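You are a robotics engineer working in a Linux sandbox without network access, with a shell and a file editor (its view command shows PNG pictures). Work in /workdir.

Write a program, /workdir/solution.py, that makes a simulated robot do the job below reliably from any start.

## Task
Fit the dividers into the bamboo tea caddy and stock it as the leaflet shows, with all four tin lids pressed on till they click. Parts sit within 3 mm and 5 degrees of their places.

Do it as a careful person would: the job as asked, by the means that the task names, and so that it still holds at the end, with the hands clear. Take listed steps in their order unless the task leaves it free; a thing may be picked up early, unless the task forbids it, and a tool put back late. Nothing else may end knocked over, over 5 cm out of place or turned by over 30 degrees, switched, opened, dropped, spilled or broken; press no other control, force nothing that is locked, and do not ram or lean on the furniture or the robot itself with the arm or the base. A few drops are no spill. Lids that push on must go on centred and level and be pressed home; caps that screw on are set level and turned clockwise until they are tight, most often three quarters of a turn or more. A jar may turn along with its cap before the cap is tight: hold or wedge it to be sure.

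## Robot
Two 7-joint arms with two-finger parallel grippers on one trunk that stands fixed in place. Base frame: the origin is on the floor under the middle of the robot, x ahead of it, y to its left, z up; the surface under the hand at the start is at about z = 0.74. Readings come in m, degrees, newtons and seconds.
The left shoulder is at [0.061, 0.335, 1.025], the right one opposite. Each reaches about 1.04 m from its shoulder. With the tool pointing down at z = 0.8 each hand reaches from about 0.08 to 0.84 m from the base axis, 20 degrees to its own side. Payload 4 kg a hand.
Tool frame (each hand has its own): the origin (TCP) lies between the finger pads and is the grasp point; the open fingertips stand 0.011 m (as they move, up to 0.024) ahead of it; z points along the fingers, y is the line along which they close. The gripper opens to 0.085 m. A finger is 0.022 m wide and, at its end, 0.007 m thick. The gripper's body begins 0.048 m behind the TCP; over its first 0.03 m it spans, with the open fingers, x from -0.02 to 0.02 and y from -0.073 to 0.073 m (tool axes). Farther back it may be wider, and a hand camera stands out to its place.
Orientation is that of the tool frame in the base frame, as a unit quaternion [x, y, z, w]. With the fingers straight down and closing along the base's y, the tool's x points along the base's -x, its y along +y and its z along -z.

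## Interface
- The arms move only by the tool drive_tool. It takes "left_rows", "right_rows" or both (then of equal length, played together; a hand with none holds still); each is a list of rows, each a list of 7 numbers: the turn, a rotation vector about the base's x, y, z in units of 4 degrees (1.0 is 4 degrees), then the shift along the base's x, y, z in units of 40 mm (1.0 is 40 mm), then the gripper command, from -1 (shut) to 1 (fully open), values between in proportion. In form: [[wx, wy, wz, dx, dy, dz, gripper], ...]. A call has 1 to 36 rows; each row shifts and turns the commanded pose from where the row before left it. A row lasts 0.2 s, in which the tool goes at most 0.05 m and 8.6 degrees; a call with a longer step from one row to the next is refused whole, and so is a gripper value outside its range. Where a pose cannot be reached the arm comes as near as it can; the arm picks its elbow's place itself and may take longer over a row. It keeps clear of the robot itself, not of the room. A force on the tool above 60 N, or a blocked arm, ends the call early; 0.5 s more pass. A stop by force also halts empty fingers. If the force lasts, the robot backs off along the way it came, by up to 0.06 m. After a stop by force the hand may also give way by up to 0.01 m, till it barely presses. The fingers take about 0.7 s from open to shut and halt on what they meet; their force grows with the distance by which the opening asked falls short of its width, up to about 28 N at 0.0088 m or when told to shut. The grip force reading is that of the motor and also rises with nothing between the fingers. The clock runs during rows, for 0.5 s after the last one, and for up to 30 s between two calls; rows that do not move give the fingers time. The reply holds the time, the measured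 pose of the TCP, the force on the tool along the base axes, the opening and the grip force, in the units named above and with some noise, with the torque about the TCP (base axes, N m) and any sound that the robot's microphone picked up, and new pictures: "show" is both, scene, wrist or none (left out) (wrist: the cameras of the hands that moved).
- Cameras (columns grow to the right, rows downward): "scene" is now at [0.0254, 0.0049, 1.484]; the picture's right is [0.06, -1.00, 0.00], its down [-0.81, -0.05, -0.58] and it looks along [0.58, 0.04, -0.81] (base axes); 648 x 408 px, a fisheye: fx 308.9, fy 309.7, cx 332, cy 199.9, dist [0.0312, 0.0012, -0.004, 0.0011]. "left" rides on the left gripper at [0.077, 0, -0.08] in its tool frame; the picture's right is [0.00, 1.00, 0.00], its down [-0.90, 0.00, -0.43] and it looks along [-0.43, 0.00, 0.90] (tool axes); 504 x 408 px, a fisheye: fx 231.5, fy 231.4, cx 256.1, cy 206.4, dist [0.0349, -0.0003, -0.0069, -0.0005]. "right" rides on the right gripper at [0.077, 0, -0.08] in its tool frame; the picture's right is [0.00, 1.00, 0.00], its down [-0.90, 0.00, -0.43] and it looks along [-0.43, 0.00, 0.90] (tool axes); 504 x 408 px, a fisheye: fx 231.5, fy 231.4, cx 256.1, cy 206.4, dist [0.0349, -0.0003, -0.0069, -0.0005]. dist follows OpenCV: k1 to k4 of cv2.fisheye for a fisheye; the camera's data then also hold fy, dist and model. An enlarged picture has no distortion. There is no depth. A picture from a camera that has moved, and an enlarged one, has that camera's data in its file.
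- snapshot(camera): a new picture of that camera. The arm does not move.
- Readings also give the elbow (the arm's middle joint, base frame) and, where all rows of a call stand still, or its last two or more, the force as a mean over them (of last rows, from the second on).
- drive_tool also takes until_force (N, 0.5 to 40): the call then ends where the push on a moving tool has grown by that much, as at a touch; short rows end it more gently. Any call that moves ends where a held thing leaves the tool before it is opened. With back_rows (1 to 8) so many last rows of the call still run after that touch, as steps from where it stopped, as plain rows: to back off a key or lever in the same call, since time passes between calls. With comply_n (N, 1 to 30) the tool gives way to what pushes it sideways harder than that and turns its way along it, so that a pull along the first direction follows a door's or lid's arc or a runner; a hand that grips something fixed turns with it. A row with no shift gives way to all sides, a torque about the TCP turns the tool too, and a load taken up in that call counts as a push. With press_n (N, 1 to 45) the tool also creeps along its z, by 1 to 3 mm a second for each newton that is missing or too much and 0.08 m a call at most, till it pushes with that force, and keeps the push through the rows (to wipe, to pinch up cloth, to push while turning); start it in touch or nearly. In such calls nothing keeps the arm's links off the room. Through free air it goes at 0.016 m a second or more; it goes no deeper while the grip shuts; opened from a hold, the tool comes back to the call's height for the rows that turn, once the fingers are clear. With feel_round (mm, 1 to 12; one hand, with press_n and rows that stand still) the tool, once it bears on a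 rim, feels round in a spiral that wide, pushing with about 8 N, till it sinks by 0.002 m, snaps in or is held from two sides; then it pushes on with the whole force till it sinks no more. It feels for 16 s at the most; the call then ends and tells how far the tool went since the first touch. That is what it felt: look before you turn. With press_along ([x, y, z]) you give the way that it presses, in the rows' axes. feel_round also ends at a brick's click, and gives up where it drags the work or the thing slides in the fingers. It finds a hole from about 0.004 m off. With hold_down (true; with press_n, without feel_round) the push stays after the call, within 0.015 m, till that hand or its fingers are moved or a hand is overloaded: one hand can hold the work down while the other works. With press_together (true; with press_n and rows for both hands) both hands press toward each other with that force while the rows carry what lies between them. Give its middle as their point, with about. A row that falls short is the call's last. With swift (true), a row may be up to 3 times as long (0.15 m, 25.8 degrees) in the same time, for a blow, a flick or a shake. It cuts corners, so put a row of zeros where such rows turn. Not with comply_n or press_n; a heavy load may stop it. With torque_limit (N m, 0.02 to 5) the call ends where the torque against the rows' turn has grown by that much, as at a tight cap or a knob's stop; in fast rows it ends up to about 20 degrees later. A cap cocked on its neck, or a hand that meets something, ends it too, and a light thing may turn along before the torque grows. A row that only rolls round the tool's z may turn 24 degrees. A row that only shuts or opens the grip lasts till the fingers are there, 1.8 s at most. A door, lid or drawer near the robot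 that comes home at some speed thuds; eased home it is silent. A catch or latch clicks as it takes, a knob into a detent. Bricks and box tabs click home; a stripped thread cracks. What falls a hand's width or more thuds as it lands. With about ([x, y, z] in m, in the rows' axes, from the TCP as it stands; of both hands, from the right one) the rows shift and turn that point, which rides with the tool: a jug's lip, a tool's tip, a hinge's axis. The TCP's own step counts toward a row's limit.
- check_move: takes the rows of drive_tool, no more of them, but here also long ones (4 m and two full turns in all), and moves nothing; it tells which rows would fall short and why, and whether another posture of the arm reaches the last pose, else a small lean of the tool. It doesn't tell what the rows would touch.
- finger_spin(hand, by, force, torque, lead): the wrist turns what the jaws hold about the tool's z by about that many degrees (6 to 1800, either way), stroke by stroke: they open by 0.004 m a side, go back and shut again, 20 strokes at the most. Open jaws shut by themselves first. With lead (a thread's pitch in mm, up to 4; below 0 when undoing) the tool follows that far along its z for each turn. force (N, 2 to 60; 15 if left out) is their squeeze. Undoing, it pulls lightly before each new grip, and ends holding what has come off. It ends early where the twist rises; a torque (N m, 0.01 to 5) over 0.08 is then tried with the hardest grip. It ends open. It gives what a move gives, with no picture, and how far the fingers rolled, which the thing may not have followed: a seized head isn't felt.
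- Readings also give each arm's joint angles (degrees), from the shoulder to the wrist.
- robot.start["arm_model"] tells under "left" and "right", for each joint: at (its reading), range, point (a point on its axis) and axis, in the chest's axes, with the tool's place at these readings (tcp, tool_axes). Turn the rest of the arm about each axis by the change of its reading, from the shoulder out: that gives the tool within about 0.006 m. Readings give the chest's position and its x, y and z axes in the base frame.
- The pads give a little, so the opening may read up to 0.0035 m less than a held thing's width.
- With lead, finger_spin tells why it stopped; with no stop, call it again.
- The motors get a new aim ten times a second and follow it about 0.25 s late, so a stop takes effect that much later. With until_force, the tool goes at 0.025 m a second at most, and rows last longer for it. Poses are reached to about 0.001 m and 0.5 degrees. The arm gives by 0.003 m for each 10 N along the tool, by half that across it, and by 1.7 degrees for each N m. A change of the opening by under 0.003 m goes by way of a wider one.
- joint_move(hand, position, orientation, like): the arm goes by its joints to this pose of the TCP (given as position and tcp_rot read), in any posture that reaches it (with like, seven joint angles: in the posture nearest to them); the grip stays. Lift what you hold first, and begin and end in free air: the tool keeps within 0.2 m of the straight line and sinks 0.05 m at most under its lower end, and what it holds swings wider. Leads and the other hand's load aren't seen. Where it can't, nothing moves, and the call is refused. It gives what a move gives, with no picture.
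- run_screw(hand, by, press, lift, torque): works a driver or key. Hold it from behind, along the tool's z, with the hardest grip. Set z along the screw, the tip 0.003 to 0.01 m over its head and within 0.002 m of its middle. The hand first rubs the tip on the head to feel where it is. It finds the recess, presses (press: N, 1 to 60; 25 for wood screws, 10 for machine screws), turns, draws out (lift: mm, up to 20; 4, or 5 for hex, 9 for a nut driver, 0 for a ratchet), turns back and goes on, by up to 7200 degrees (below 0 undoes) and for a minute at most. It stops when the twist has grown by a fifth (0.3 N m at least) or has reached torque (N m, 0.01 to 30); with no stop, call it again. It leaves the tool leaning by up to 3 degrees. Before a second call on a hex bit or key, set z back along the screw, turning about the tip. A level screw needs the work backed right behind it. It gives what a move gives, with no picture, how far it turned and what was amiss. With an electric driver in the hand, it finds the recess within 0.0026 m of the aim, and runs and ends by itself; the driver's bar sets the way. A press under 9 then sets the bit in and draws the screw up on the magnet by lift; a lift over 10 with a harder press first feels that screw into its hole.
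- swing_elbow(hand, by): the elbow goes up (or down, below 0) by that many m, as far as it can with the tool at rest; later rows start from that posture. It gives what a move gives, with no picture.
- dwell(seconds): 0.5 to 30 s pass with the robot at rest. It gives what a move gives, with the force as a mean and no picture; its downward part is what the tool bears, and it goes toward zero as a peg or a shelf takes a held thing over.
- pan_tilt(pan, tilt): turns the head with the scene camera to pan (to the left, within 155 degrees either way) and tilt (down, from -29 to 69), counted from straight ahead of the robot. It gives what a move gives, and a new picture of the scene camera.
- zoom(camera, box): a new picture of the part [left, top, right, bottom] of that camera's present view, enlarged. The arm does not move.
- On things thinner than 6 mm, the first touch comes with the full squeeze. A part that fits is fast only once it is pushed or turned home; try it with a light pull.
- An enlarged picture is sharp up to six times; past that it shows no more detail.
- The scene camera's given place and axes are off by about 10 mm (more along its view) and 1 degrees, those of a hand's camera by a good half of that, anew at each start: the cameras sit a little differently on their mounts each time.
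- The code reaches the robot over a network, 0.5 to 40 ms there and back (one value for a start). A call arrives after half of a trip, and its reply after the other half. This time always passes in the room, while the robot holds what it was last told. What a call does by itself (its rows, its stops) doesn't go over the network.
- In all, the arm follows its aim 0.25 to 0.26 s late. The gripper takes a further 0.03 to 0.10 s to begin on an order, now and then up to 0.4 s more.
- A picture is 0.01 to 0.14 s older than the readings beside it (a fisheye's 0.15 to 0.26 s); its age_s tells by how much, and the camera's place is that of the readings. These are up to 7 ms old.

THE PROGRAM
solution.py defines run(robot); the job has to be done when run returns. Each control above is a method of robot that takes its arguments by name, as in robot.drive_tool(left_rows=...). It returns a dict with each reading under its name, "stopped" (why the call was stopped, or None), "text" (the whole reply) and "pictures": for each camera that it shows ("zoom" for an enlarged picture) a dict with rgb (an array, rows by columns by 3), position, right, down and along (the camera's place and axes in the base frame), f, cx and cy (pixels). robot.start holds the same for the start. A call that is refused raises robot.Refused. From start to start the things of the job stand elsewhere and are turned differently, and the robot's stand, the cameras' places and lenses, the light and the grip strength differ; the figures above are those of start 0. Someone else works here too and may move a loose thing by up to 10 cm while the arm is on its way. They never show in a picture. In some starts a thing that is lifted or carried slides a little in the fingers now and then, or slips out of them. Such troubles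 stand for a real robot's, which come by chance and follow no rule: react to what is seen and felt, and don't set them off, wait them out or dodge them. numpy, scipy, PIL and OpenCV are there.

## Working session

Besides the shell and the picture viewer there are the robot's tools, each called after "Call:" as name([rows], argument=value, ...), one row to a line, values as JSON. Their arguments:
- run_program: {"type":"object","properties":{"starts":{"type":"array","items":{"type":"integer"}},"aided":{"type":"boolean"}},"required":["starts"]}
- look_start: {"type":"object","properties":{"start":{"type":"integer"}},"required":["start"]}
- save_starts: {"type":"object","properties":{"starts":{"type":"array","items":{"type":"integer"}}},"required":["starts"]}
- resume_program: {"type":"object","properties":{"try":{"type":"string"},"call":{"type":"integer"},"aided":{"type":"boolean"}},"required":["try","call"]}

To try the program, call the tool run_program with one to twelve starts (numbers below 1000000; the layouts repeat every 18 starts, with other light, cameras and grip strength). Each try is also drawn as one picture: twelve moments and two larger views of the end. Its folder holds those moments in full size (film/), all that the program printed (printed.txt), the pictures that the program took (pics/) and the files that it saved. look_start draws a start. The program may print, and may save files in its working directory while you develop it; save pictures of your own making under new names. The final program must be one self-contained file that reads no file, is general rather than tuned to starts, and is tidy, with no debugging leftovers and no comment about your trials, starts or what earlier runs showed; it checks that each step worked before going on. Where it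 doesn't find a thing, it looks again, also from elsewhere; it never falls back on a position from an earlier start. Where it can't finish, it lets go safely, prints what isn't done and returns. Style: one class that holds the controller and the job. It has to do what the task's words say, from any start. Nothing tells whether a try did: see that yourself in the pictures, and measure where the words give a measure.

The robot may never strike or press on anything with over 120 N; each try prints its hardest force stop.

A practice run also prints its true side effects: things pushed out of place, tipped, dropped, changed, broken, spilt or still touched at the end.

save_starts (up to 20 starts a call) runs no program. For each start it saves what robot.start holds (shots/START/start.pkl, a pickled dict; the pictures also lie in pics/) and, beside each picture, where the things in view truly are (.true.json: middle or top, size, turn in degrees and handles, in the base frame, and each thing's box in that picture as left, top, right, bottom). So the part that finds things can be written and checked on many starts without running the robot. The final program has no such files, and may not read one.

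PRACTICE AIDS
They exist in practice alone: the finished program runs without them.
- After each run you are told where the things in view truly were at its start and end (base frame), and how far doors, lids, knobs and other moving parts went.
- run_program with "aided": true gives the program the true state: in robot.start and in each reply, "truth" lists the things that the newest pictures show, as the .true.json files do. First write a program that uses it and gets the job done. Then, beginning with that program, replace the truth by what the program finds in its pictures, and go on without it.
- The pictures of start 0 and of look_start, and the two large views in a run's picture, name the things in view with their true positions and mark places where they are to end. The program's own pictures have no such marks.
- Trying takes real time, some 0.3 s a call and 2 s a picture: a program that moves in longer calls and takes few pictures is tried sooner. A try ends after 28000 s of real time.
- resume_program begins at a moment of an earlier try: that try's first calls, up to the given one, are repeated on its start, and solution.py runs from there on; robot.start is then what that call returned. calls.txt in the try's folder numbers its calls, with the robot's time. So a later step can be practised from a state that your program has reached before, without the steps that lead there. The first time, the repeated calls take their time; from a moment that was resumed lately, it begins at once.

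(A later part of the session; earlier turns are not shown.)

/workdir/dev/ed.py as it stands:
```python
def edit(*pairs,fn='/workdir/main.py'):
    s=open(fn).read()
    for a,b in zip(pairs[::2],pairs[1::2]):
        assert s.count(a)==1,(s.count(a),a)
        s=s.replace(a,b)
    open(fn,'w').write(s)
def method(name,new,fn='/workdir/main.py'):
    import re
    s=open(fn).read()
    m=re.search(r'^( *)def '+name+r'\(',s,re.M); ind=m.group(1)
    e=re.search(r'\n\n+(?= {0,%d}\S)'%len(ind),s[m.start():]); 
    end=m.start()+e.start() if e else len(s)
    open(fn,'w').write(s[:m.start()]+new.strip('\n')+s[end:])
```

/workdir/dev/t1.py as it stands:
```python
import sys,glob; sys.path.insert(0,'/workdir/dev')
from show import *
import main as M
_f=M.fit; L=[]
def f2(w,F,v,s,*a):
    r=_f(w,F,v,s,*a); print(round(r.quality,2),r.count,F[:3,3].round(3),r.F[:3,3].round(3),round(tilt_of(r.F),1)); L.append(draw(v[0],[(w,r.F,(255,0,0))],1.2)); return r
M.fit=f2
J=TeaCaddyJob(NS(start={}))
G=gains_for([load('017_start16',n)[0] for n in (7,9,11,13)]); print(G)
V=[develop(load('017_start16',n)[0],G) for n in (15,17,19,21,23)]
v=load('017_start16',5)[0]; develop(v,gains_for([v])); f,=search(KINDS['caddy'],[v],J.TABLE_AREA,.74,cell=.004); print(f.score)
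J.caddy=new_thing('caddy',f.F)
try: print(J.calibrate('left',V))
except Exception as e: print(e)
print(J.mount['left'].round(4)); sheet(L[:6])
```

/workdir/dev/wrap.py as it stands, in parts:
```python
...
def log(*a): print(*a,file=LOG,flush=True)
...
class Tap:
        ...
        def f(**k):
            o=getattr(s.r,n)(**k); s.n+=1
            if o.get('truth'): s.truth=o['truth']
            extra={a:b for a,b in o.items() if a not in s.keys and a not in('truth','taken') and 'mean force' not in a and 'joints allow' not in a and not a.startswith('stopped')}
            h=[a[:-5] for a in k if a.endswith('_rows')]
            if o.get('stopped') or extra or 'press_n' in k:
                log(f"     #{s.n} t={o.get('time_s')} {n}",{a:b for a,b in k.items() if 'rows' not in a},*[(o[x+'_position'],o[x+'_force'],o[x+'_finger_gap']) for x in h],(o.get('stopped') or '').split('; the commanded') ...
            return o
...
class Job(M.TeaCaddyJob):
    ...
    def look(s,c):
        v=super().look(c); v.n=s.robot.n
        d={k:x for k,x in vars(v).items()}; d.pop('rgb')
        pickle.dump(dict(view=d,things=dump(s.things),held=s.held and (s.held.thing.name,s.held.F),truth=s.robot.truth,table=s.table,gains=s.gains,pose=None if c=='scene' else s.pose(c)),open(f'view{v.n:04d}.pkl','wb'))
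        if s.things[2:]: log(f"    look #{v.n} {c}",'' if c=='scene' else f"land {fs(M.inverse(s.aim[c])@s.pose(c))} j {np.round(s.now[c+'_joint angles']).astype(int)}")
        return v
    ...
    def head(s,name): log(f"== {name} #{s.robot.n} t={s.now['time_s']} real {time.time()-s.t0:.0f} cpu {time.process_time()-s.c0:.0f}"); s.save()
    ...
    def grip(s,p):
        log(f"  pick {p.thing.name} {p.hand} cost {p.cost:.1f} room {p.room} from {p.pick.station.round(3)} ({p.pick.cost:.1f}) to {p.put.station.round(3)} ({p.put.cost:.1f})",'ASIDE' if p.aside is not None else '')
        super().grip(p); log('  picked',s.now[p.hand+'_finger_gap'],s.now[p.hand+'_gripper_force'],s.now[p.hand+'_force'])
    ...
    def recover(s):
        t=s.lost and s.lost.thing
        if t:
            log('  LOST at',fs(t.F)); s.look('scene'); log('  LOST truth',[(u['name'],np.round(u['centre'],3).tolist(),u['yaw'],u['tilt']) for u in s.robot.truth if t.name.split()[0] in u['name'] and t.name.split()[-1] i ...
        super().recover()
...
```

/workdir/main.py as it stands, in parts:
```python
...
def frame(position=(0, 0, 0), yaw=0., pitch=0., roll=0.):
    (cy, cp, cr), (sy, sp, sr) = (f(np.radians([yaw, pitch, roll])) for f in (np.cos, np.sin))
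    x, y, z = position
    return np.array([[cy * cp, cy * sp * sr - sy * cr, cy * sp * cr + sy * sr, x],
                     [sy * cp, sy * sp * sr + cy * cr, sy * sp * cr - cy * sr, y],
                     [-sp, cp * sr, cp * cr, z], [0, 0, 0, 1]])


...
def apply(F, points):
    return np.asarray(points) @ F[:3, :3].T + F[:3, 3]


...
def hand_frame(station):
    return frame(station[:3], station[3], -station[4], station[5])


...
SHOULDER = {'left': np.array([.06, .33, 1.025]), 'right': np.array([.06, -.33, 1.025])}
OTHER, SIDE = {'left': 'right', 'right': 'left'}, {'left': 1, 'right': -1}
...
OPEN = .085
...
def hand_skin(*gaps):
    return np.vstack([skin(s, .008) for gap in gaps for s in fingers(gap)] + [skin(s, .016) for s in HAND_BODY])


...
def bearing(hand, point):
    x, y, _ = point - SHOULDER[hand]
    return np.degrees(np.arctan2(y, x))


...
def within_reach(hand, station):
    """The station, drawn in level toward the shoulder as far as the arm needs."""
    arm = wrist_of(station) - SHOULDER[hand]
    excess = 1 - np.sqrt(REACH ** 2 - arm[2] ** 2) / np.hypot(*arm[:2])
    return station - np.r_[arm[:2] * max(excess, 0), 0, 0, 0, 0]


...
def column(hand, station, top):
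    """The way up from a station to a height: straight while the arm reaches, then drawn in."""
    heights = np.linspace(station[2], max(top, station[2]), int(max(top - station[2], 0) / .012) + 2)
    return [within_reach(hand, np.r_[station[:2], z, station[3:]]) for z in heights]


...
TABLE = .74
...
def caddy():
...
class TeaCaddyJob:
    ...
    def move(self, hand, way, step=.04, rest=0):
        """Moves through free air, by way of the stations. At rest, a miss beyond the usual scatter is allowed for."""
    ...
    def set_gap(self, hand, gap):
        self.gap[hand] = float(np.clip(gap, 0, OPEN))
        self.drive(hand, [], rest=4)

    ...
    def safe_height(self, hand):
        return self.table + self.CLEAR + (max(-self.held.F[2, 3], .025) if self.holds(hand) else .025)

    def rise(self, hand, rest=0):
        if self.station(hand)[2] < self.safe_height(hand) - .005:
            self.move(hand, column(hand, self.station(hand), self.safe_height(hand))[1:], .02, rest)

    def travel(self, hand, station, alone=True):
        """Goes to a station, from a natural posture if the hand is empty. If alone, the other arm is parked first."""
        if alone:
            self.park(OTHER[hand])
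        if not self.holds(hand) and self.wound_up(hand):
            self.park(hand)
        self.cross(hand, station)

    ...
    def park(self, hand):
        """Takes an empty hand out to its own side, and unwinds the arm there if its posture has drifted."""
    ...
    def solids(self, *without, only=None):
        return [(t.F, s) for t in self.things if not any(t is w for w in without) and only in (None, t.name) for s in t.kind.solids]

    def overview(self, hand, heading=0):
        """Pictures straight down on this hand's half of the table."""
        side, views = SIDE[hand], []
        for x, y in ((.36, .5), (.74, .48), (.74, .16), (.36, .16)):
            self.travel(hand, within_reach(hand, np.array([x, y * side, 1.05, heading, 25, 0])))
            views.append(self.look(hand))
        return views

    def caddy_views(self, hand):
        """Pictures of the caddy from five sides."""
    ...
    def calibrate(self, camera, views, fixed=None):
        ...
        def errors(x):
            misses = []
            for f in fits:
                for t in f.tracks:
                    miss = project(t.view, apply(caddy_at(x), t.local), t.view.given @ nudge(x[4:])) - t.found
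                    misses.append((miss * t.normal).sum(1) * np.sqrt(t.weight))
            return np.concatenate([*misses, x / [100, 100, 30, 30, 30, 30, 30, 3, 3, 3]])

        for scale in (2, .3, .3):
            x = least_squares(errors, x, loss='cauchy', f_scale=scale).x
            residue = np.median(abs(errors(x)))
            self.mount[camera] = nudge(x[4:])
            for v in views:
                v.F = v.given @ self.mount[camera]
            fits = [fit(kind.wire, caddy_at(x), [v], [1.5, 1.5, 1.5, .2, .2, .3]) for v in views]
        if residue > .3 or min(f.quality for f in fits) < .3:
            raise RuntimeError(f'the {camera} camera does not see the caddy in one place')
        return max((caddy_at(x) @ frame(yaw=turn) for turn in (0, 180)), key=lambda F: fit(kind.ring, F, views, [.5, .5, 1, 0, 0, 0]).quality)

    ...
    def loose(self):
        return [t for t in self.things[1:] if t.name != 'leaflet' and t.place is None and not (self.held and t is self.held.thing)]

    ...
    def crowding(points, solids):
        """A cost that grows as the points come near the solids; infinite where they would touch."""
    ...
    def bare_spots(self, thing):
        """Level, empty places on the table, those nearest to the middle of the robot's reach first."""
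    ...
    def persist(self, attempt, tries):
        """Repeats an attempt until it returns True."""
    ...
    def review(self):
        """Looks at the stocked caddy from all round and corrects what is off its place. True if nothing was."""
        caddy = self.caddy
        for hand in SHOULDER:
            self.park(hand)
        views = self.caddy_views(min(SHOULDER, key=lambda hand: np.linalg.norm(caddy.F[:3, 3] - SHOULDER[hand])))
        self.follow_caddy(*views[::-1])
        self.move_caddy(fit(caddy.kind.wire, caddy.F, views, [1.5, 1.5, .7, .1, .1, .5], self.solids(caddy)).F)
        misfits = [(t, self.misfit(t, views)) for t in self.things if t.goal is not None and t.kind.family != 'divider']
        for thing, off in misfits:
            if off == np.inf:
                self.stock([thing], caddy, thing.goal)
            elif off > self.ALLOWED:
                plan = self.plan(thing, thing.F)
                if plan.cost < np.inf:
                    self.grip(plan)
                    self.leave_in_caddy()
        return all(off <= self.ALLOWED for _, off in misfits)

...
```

View /workdir/tmp/a.png

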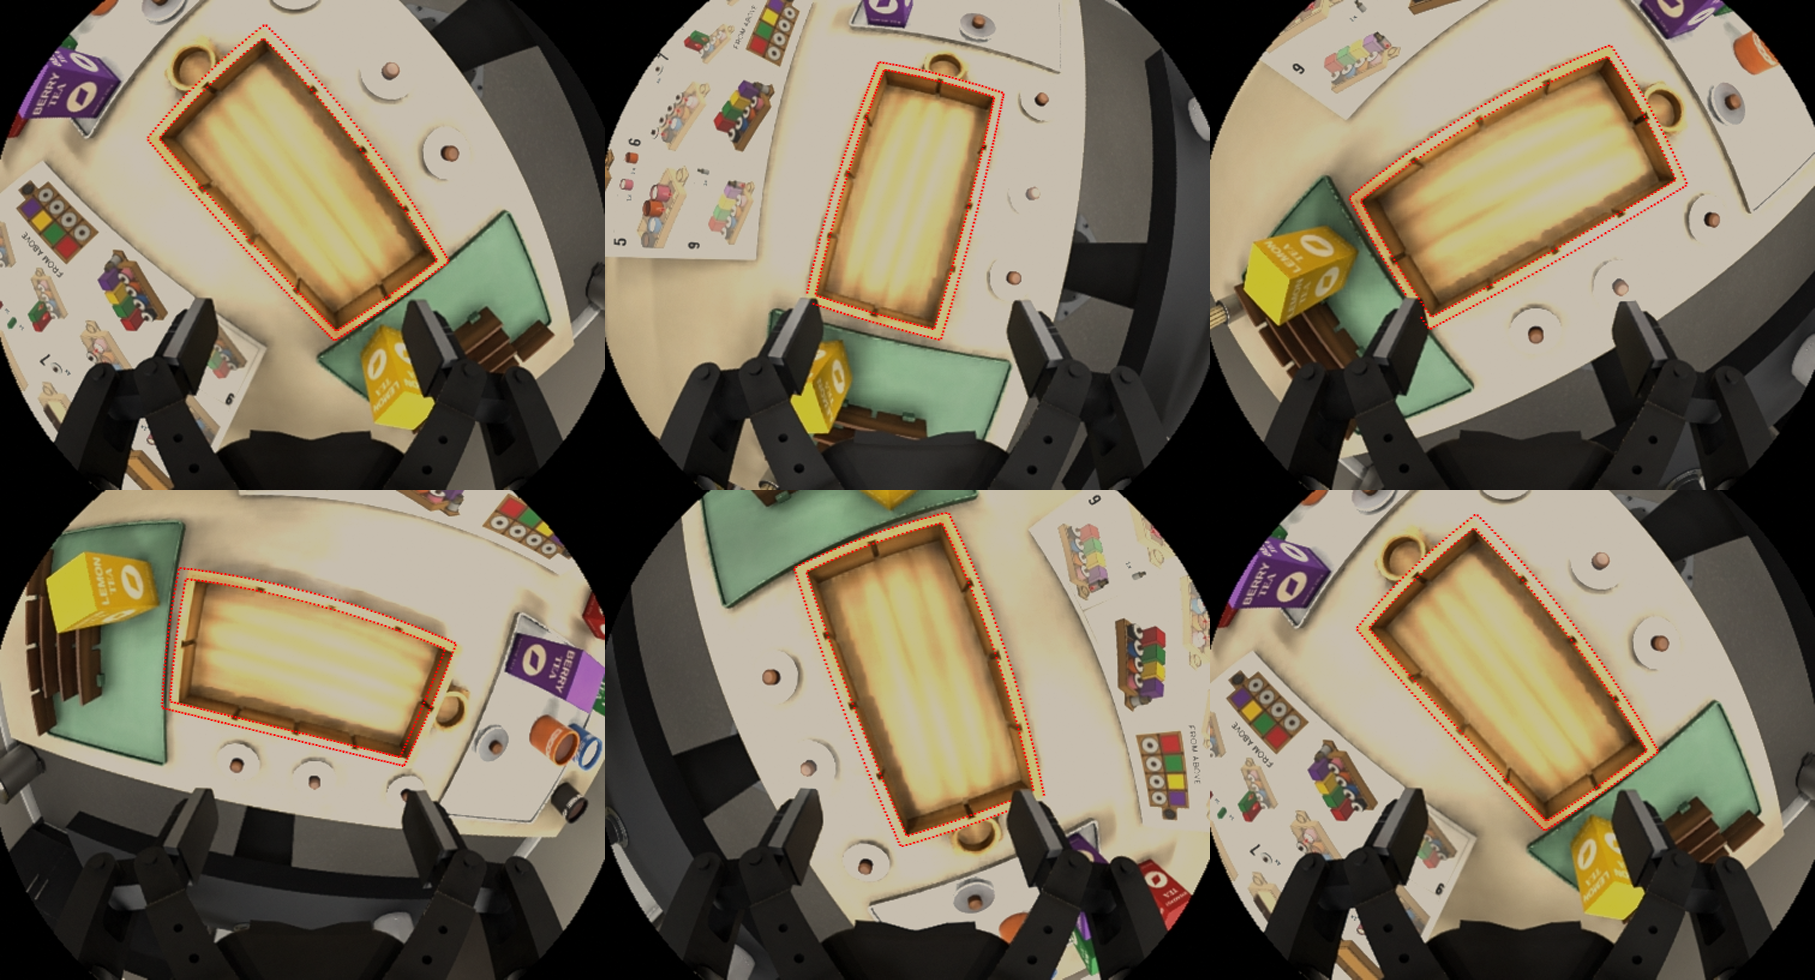

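```bash
cd /workdir && python3 - <<'E'
import sys; sys.path.insert(0,'dev')
from ed import *
edit("""            for f in fits:
                for t in f.tracks:
                    miss =""","""            for f in fits:
                for t in f.tracks * bool(f.quality > .7 * max(g.quality for g in fits)):
                    miss =""",
"x / [100, 100, 30, 30,","x / [100, 100, 3, 30,",
"if residue > .3 or min(f.quality for f in fits) < .3:","if residue > .3 or min(f.quality for f in fits) < .3 or abs(base[2, 3] + free * x[2] / 1000 - TABLE) > .015:")
method('overview','''
    def look_down(self, hand, spots, height, heading):
        """Pictures straight down from over some spots, or from as near to them as the arm and the leaflet allow."""
        views = []
        for spot in spots:
            station = within_reach(hand, np.r_[spot, self.table + height, heading, 25, 0])
            while self.crowding(apply(hand_frame(station), hand_skin(OPEN)), self.solids(only='leaflet')):
                station[0] -= .03
            self.travel(hand, station)
            views.append(self.look(hand))
        return views

    def overview(self, hand, heading=0):
        """Pictures of this hand's half of the table."""
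        return self.look_down(hand, np.array([[.36, .5], [.74, .48], [.74, .16], [.36, .16]]) * [1, SIDE[hand]], .31, heading)

    def views_round(self, F):
        """Pictures from four sides of a place, with the nearer hand."""
        hand = self.nearer_hand(F)
        spots = F[:2, 3] + np.array([[-.14, -.1], [.07, -.1], [.07, .1], [-.14, .1]])
        return self.look_down(hand, np.maximum(spots, [.36, -1]), .18, bearing(hand, F[:3, 3]) / 2)

    @staticmethod
    def nearer_hand(F):
        return min(SHOULDER, key=lambda hand: np.linalg.norm(F[:3, 3] - SHOULDER[hand]))
''')
edit("self.caddy_views(min(SHOULDER, key=lambda hand: np.linalg.norm(caddy.F[:3, 3] - SHOULDER[hand])))","self.caddy_views(self.nearer_hand(caddy.F))")
E
cat > dev/drop.py <<'E'
"""development only: lays parts on their sides, to practise the recovery"""
from wrap import *
class Drop(Job):
    def tip(s,name,grasp_lean,lean,roll,size,pick=0):
        t=[t for t in s.loose() if t.name==name][pick]; s.head('drop '+name)
        plans=[p for p in s.plans(t,s.solids(t)) if abs(np.degrees(np.arcsin(p.grasp[2,0]))-grasp_lean)<1]
        if not plans: return log('no plan')
        p=min(plans,key=lambda p:p.cost); p.put=p.pick; h=p.hand
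        spots=[q for q in s.bare_spots(M.NS(kind=M.NS(width=size))) if np.linalg.norm(q-M.SHOULDER[h])<.68 and all(np.linalg.norm(q-u)>.14 for u in s.used)]
        if not spots: return log('no spot')
        q=spots[0]; s.grip(p); s.used.append(q)
        st=np.r_[q[:2],1.,M.bearing(h,q)+s.rng.choice([-80,80]),lean,roll]; F=M.hand_frame(st)
        low=np.vstack([M.apply(F,s.held.skin)]); mid=M.apply(F,s.held.skin).mean(0); st[:2]+=q[:2]-mid[:2]
        st[2]+=max(s.table+.012-low[:,2].min(),s.table+.012-M.apply(F,M.hand_skin(M.OPEN))[:,2].min())
        s.travel(h,M.column(h,st,s.safe_height(h))[-1]); s.move(h,[st],.02,2); s.held=None
        s.set_gap(h,t.kind.width+.025); s.rise(h); s.set_gap(h,M.OPEN)
        t.F=M.frame(q); n=s.robot.n; V=s.views_round(t.F)
        log('DROPPED',name,q.round(3),[v.n for v in V],[(np.round(u['centre'],3).tolist(),u['yaw'],u['tilt']) for u in s.robot.truth if name.split()[0] in u['name'] and name.split()[-1] in u['name']])
    def run(s):
        s.used=[]; s.rng=np.random.default_rng(1); s.persist(s.survey,3)
        for a in s.jobs:
            try: s.tip(*a)
            except Exception: log(traceback.format_exc()); s.held=None; s.recover()
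        for h in M.SHOULDER: s.park(h)
        s.head('end')
def go(robot,sets):
    j=Drop(Tap(robot)); j.t0=time.time(); j.c0=time.process_time(); j.limit=j.state=None
    import os; j.jobs=sets[int(os.getcwd().split('start')[-1])]
    try: j.run()
    except Exception: log(traceback.format_exc())
E
cat > solution.py <<'E'
import sys; sys.path.insert(0,'/workdir/dev')
import drop
T=lambda n:(n,20,-40,0,.075)
P=lambda n:(n,10,-35,0,.1)
L=('lid',40,-55,0,.06)
def run(robot): drop.go(robot,{
 125:[('short divider',0,0,15,.11,0),T('black tin'),P('red packet'),L,T('stirrer pot'),T('blue tin')],
 119:[('long divider',0,0,15,.14),T('pink tin'),P('yellow packet'),L,T('orange tin'),T('stirrer pot')],
 117:[('short divider',0,0,-15,.11,1),T('black tin'),P('green packet'),L,T('orange tin'),P('purple packet')]})
E
python3 dev/t1.py | tail -9 | head -4; python3 -c "
import pickle; print([ (s%18) for s in (125,119,117,112,107,118,103,122)])"
```

```text
0.48 600 [ 0.592 -0.009  0.738] [ 0.592 -0.009  0.738] 0.0
[[-0.03712849  0.9993105   0.          0.59171357]
 [-0.9993105  -0.03712849  0.         -0.0086069 ]
 [ 0.          0.          1.          0.73843005]
[17, 11, 9, 4, 17, 10, 13, 14]
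```

Call:
run_program(starts=[125,119,117], aided=true)

```text
start 125: the program ran to its end; ended at 161 s after 61 calls; force stops 0; side effects: tea sugar lid is still touched; picture: runs/020_start125/film.png
truly, at the start (base frame, m): bamboo tea caddy middle [0.699, 0.062, 0.762], turned -88.0 degrees; long divider middle [0.649, 0.518, 0.766], turned 4.0 degrees; short divider middle [0.652, 0.48, 0.766], turned -86.0 degrees; short divider middle [0.655, 0.442, 0.766], turned -86.0 degrees; short divider middle [0.658, 0.404, 0.766], turned -86.0 degrees; black coffee tin middle [0.605, -0.483, 0.771], turned -164.0 degrees; blue sugar tin middle [0.956, -0.231, 0.771], turned -154.0 degrees; orange cocoa tin middle [0.553, -0.04, 0.771], turned -132.0 degrees; pink whitener tin middle [0.552, -0.278, 0.775], turned 10.0 degrees; red tea packet middle [0.777, -0.435, 0.797], turned -62.0 degrees; green tea packet middle [0.663, -0.323, 0.801], turned 28.0 degrees; yellow tea packet middle [0.698, 0.34, 0.801], turned 121.0 degrees; purple tea packet middle [0.777, -0.246, 0.801], turned 81.0 degrees; stirrer pot middle [0.824, 0.017, 0.789], turned -97.0 degrees; tin lid middle [0.551, -0.202, 0.755], turned -90.0 degrees; tin lid middle [0.693, -0.457, 0.752], turned 90.0 degrees
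truly, at the end (base frame, m): bamboo tea caddy middle [0.699, 0.062, 0.762], turned -88.0 degrees; long divider middle [0.649, 0.518, 0.766], turned 4.0 degrees; short divider middle [0.652, 0.48, 0.766], turned -86.0 degrees; short divider middle [0.655, 0.442, 0.766], turned -86.0 degrees; short divider middle [0.658, 0.404, 0.766], turned -86.0 degrees; black coffee tin middle [0.605, -0.483, 0.771], turned -164.0 degrees; blue sugar tin middle [0.956, -0.231, 0.771], turned -154.0 degrees; orange cocoa tin middle [0.553, -0.04, 0.771], turned -132.0 degrees; pink whitener tin middle [0.552, -0.278, 0.775], turned 10.0 degrees; red tea packet middle [0.777, -0.435, 0.797], turned -62.0 degrees; green tea packet middle [0.663, -0.323, 0.801], turned 28.0 degrees; yellow tea packet middle [0.698, 0.34, 0.801], turned 121.0 degrees; purple tea packet middle [0.777, -0.246, 0.801], turned 81.0 degrees; stirrer pot middle [0.824, 0.017, 0.789], turned -97.0 degrees; tin lid middle [0.551, -0.202, 0.755], turned -90.0 degrees; tin lid middle [0.296, -0.614, 1.056], turned -50.0 degrees

start 119: the program ran to its end; ended at 260 s after 105 calls; force stops 0; side effects: none; picture: runs/020_start119/film.png
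truly, at the start (base frame, m): bamboo tea caddy middle [0.502, -0.001, 0.762], turned -91.0 degrees; long divider middle [0.446, 0.446, 0.766], turned 0.0 degrees; short divider middle [0.446, 0.408, 0.766], turned -90.0 degrees; short divider middle [0.445, 0.37, 0.766], turned -90.0 degrees; short divider middle [0.445, 0.332, 0.766], turned -90.0 degrees; black coffee tin middle [0.769, -0.36, 0.771], turned 77.0 degrees; blue sugar tin middle [0.343, -0.061, 0.771], turned -46.0 degrees; orange cocoa tin middle [0.437, -0.281, 0.775], turned -113.0 degrees; pink whitener tin middle [0.674, -0.527, 0.771], turned -47.0 degrees; red tea packet middle [0.43, -0.396, 0.801], turned -7.0 degrees; green tea packet middle [0.515, -0.387, 0.801], turned 161.0 degrees; yellow tea packet middle [0.326, 0.363, 0.801], turned -105.0 degrees; purple tea packet middle [0.557, -0.238, 0.801], turned 50.0 degrees; stirrer pot middle [0.625, 0.145, 0.789], turned 83.0 degrees; tin lid middle [0.347, -0.313, 0.755], turned 102.0 degrees; tin lid middle [0.358, -0.237, 0.755], turned -90.0 degrees
truly, at the end (base frame, m): bamboo tea caddy middle [0.502, -0.001, 0.762], turned -91.0 degrees; long divider middle [0.446, 0.446, 0.766], turned 0.0 degrees; short divider middle [0.446, 0.408, 0.766], turned -90.0 degrees; short divider middle [0.445, 0.37, 0.766], turned -90.0 degrees; short divider middle [0.445, 0.332, 0.766], turned -90.0 degrees; black coffee tin middle [0.769, -0.36, 0.771], turned 77.0 degrees; blue sugar tin middle [0.343, -0.061, 0.771], turned -46.0 degrees; orange cocoa tin middle [0.437, -0.281, 0.775], turned -113.0 degrees; pink whitener tin middle [0.359, -0.487, 0.771], turned -142.0 degrees; red tea packet middle [0.43, -0.396, 0.801], turned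 -7.0 degrees; green tea packet middle [0.515, -0.387, 0.801], turned 161.0 degrees; yellow tea packet middle [0.326, 0.363, 0.801], turned -105.0 degrees; purple tea packet middle [0.557, -0.238, 0.801], turned 50.0 degrees; stirrer pot middle [0.625, 0.145, 0.789], turned 83.0 degrees; tin lid middle [0.347, -0.313, 0.755], turned 102.0 degrees; tin lid middle [0.358, -0.237, 0.755], turned -90.0 degrees

start 117: the program ran to its end; ended at 278 s after 120 calls; force stops 0; side effects: none; picture: runs/020_start117/film.png
truly, at the start (base frame, m): bamboo tea caddy middle [0.47, 0.048, 0.762], turned 167.0 degrees; long divider middle [0.475, 0.438, 0.766], turned 0.0 degrees; short divider middle [0.475, 0.4, 0.766], turned -90.0 degrees; short divider middle [0.475, 0.362, 0.766], turned -90.0 degrees; short divider middle [0.475, 0.324, 0.766], turned -90.0 degrees; black coffee tin middle [0.4, -0.529, 0.771], turned 40.0 degrees; blue sugar tin middle [0.487, -0.127, 0.771], turned -17.0 degrees; orange cocoa tin middle [0.447, -0.279, 0.775], turned -86.0 degrees; pink whitener tin middle [0.311, -0.152, 0.771], turned -53.0 degrees; red tea packet middle [0.423, -0.392, 0.801], turned 92.0 degrees; green tea packet middle [0.76, -0.349, 0.797], turned -62.0 degrees; yellow tea packet middle [0.593, 0.257, 0.801], turned -90.0 degrees; purple tea packet middle [0.591, -0.526, 0.797], turned 179.0 degrees; stirrer pot middle [0.794, 0.359, 0.789], turned -85.0 degrees; tin lid middle [0.346, -0.318, 0.756], turned -177.0 degrees; tin lid middle [0.358, -0.237, 0.755], turned -90.0 degrees
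truly, at the end (base frame, m): bamboo tea caddy middle [0.47, 0.048, 0.762], turned 167.0 degrees; long divider middle [0.475, 0.438, 0.766], turned 0.0 degrees; short divider middle [0.475, 0.4, 0.766], turned -90.0 degrees; short divider middle [0.475, 0.362, 0.766], turned -90.0 degrees; short divider middle [0.475, 0.324, 0.766], turned -90.0 degrees; black coffee tin middle [0.4, -0.529, 0.771], turned 40.0 degrees; blue sugar tin middle [0.487, -0.127, 0.771], turned -17.0 degrees; orange cocoa tin middle [0.391, 0.578, 0.769], turned 27.0 degrees; pink whitener tin middle [0.311, -0.152, 0.771], turned -53.0 degrees; red tea packet middle [0.423, -0.392, 0.801], turned 92.0 degrees; green tea packet middle [0.76, -0.349, 0.797], turned -62.0 degrees; yellow tea packet middle [0.593, 0.257, 0.801], turned -90.0 degrees; purple tea packet middle [0.504, -0.237, 0.776], turned -90.0 degrees; stirrer pot middle [0.794, 0.359, 0.789], turned -85.0 degrees; tin lid middle [0.346, -0.318, 0.756], turned -177.0 degrees; tin lid middle [0.358, -0.237, 0.755], turned -90.0 degrees
```

```bash
cd /workdir && ls && ls dev && wc -l main.py && cat solution.py && for d in runs/020_start*; do echo "#### $d"; grep -n -E "DROPPED|no spot|no plan|Traceback|Error|!!" $d/dev.txt | cut -c1-220 | head -30; done
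```

```text
__pycache__
col.py
core.py
dev
explore1.py
g2.py
g3.py
geo1.py
geo_leaf.py
main.py
mont.py
pics
runs
sheet.py
shots
solution.py
start0
tmp
truth.py
vis.py
__pycache__
cal.pkl
data.py
drop.py
ed.py
leaf.pkl
show.py
sum.sh
t1.py
t2.py
t3.py
t3b.py
t4.py
t5.py
t6.py
thold.py
thold2.py
tinspect.py
tplan.py
tsurvey.py
twb.py
v1.py
v2.py
wrap.py
1251 main.py
import sys; sys.path.insert(0,'/workdir/dev')
import drop
T=lambda n:(n,20,-40,0,.075)
P=lambda n:(n,10,-35,0,.1)
L=('lid',40,-55,0,.06)
def run(robot): drop.go(robot,{
 125:[('short divider',0,0,15,.11,0),T('black tin'),P('red packet'),L,T('stirrer pot'),T('blue tin')],
 119:[('long divider',0,0,15,.14),T('pink tin'),P('yellow packet'),L,T('orange tin'),T('stirrer pot')],
 117:[('short divider',0,0,-15,.11,1),T('black tin'),P('green packet'),L,T('orange tin'),P('purple packet')]})
#### runs/020_start117
71:no spot
74:no spot
77:no spot
97:DROPPED lid [0.58  0.54  0.739] [66, 68, 70, 72] [([0.346, -0.318, 0.756], -177.0, 0), ([0.358, -0.237, 0.755], -90.0, 0)]
116:DROPPED orange tin [0.412 0.552 0.739] [89, 91, 93, 95] [([0.391, 0.578, 0.769], 27.0, 90)]
131:DROPPED purple packet [ 0.5   -0.276  0.739] [111, 113, 115, 117] [([0.504, -0.237, 0.776], -90.0, 86)]
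#### runs/020_start119
72:no spot
88:DROPPED pink tin [ 0.34  -0.528  0.74 ] [66, 68, 70, 72] [([0.359, -0.487, 0.771], -142.0, 0)]
91:no spot
109:DROPPED lid [0.672 0.288 0.74 ] [90, 92, 94, 96] [([0.347, -0.313, 0.755], 102.0, 0), ([0.358, -0.237, 0.755], -90.0, 0)]
122:Traceback (most recent call last):
133:    raise RuntimeError('something has been moved')
134:RuntimeError: something has been moved
143:Traceback (most recent call last):
154:    raise RuntimeError('something has been moved')
155:RuntimeError: something has been moved
#### runs/020_start125
72:no spot
75:no spot
78:no spot
93:Traceback (most recent call last):
107:    raise RuntimeError(f'the {hand} hand fell short')
108:RuntimeError: the right hand fell short
111:no plan
113:no plan
```

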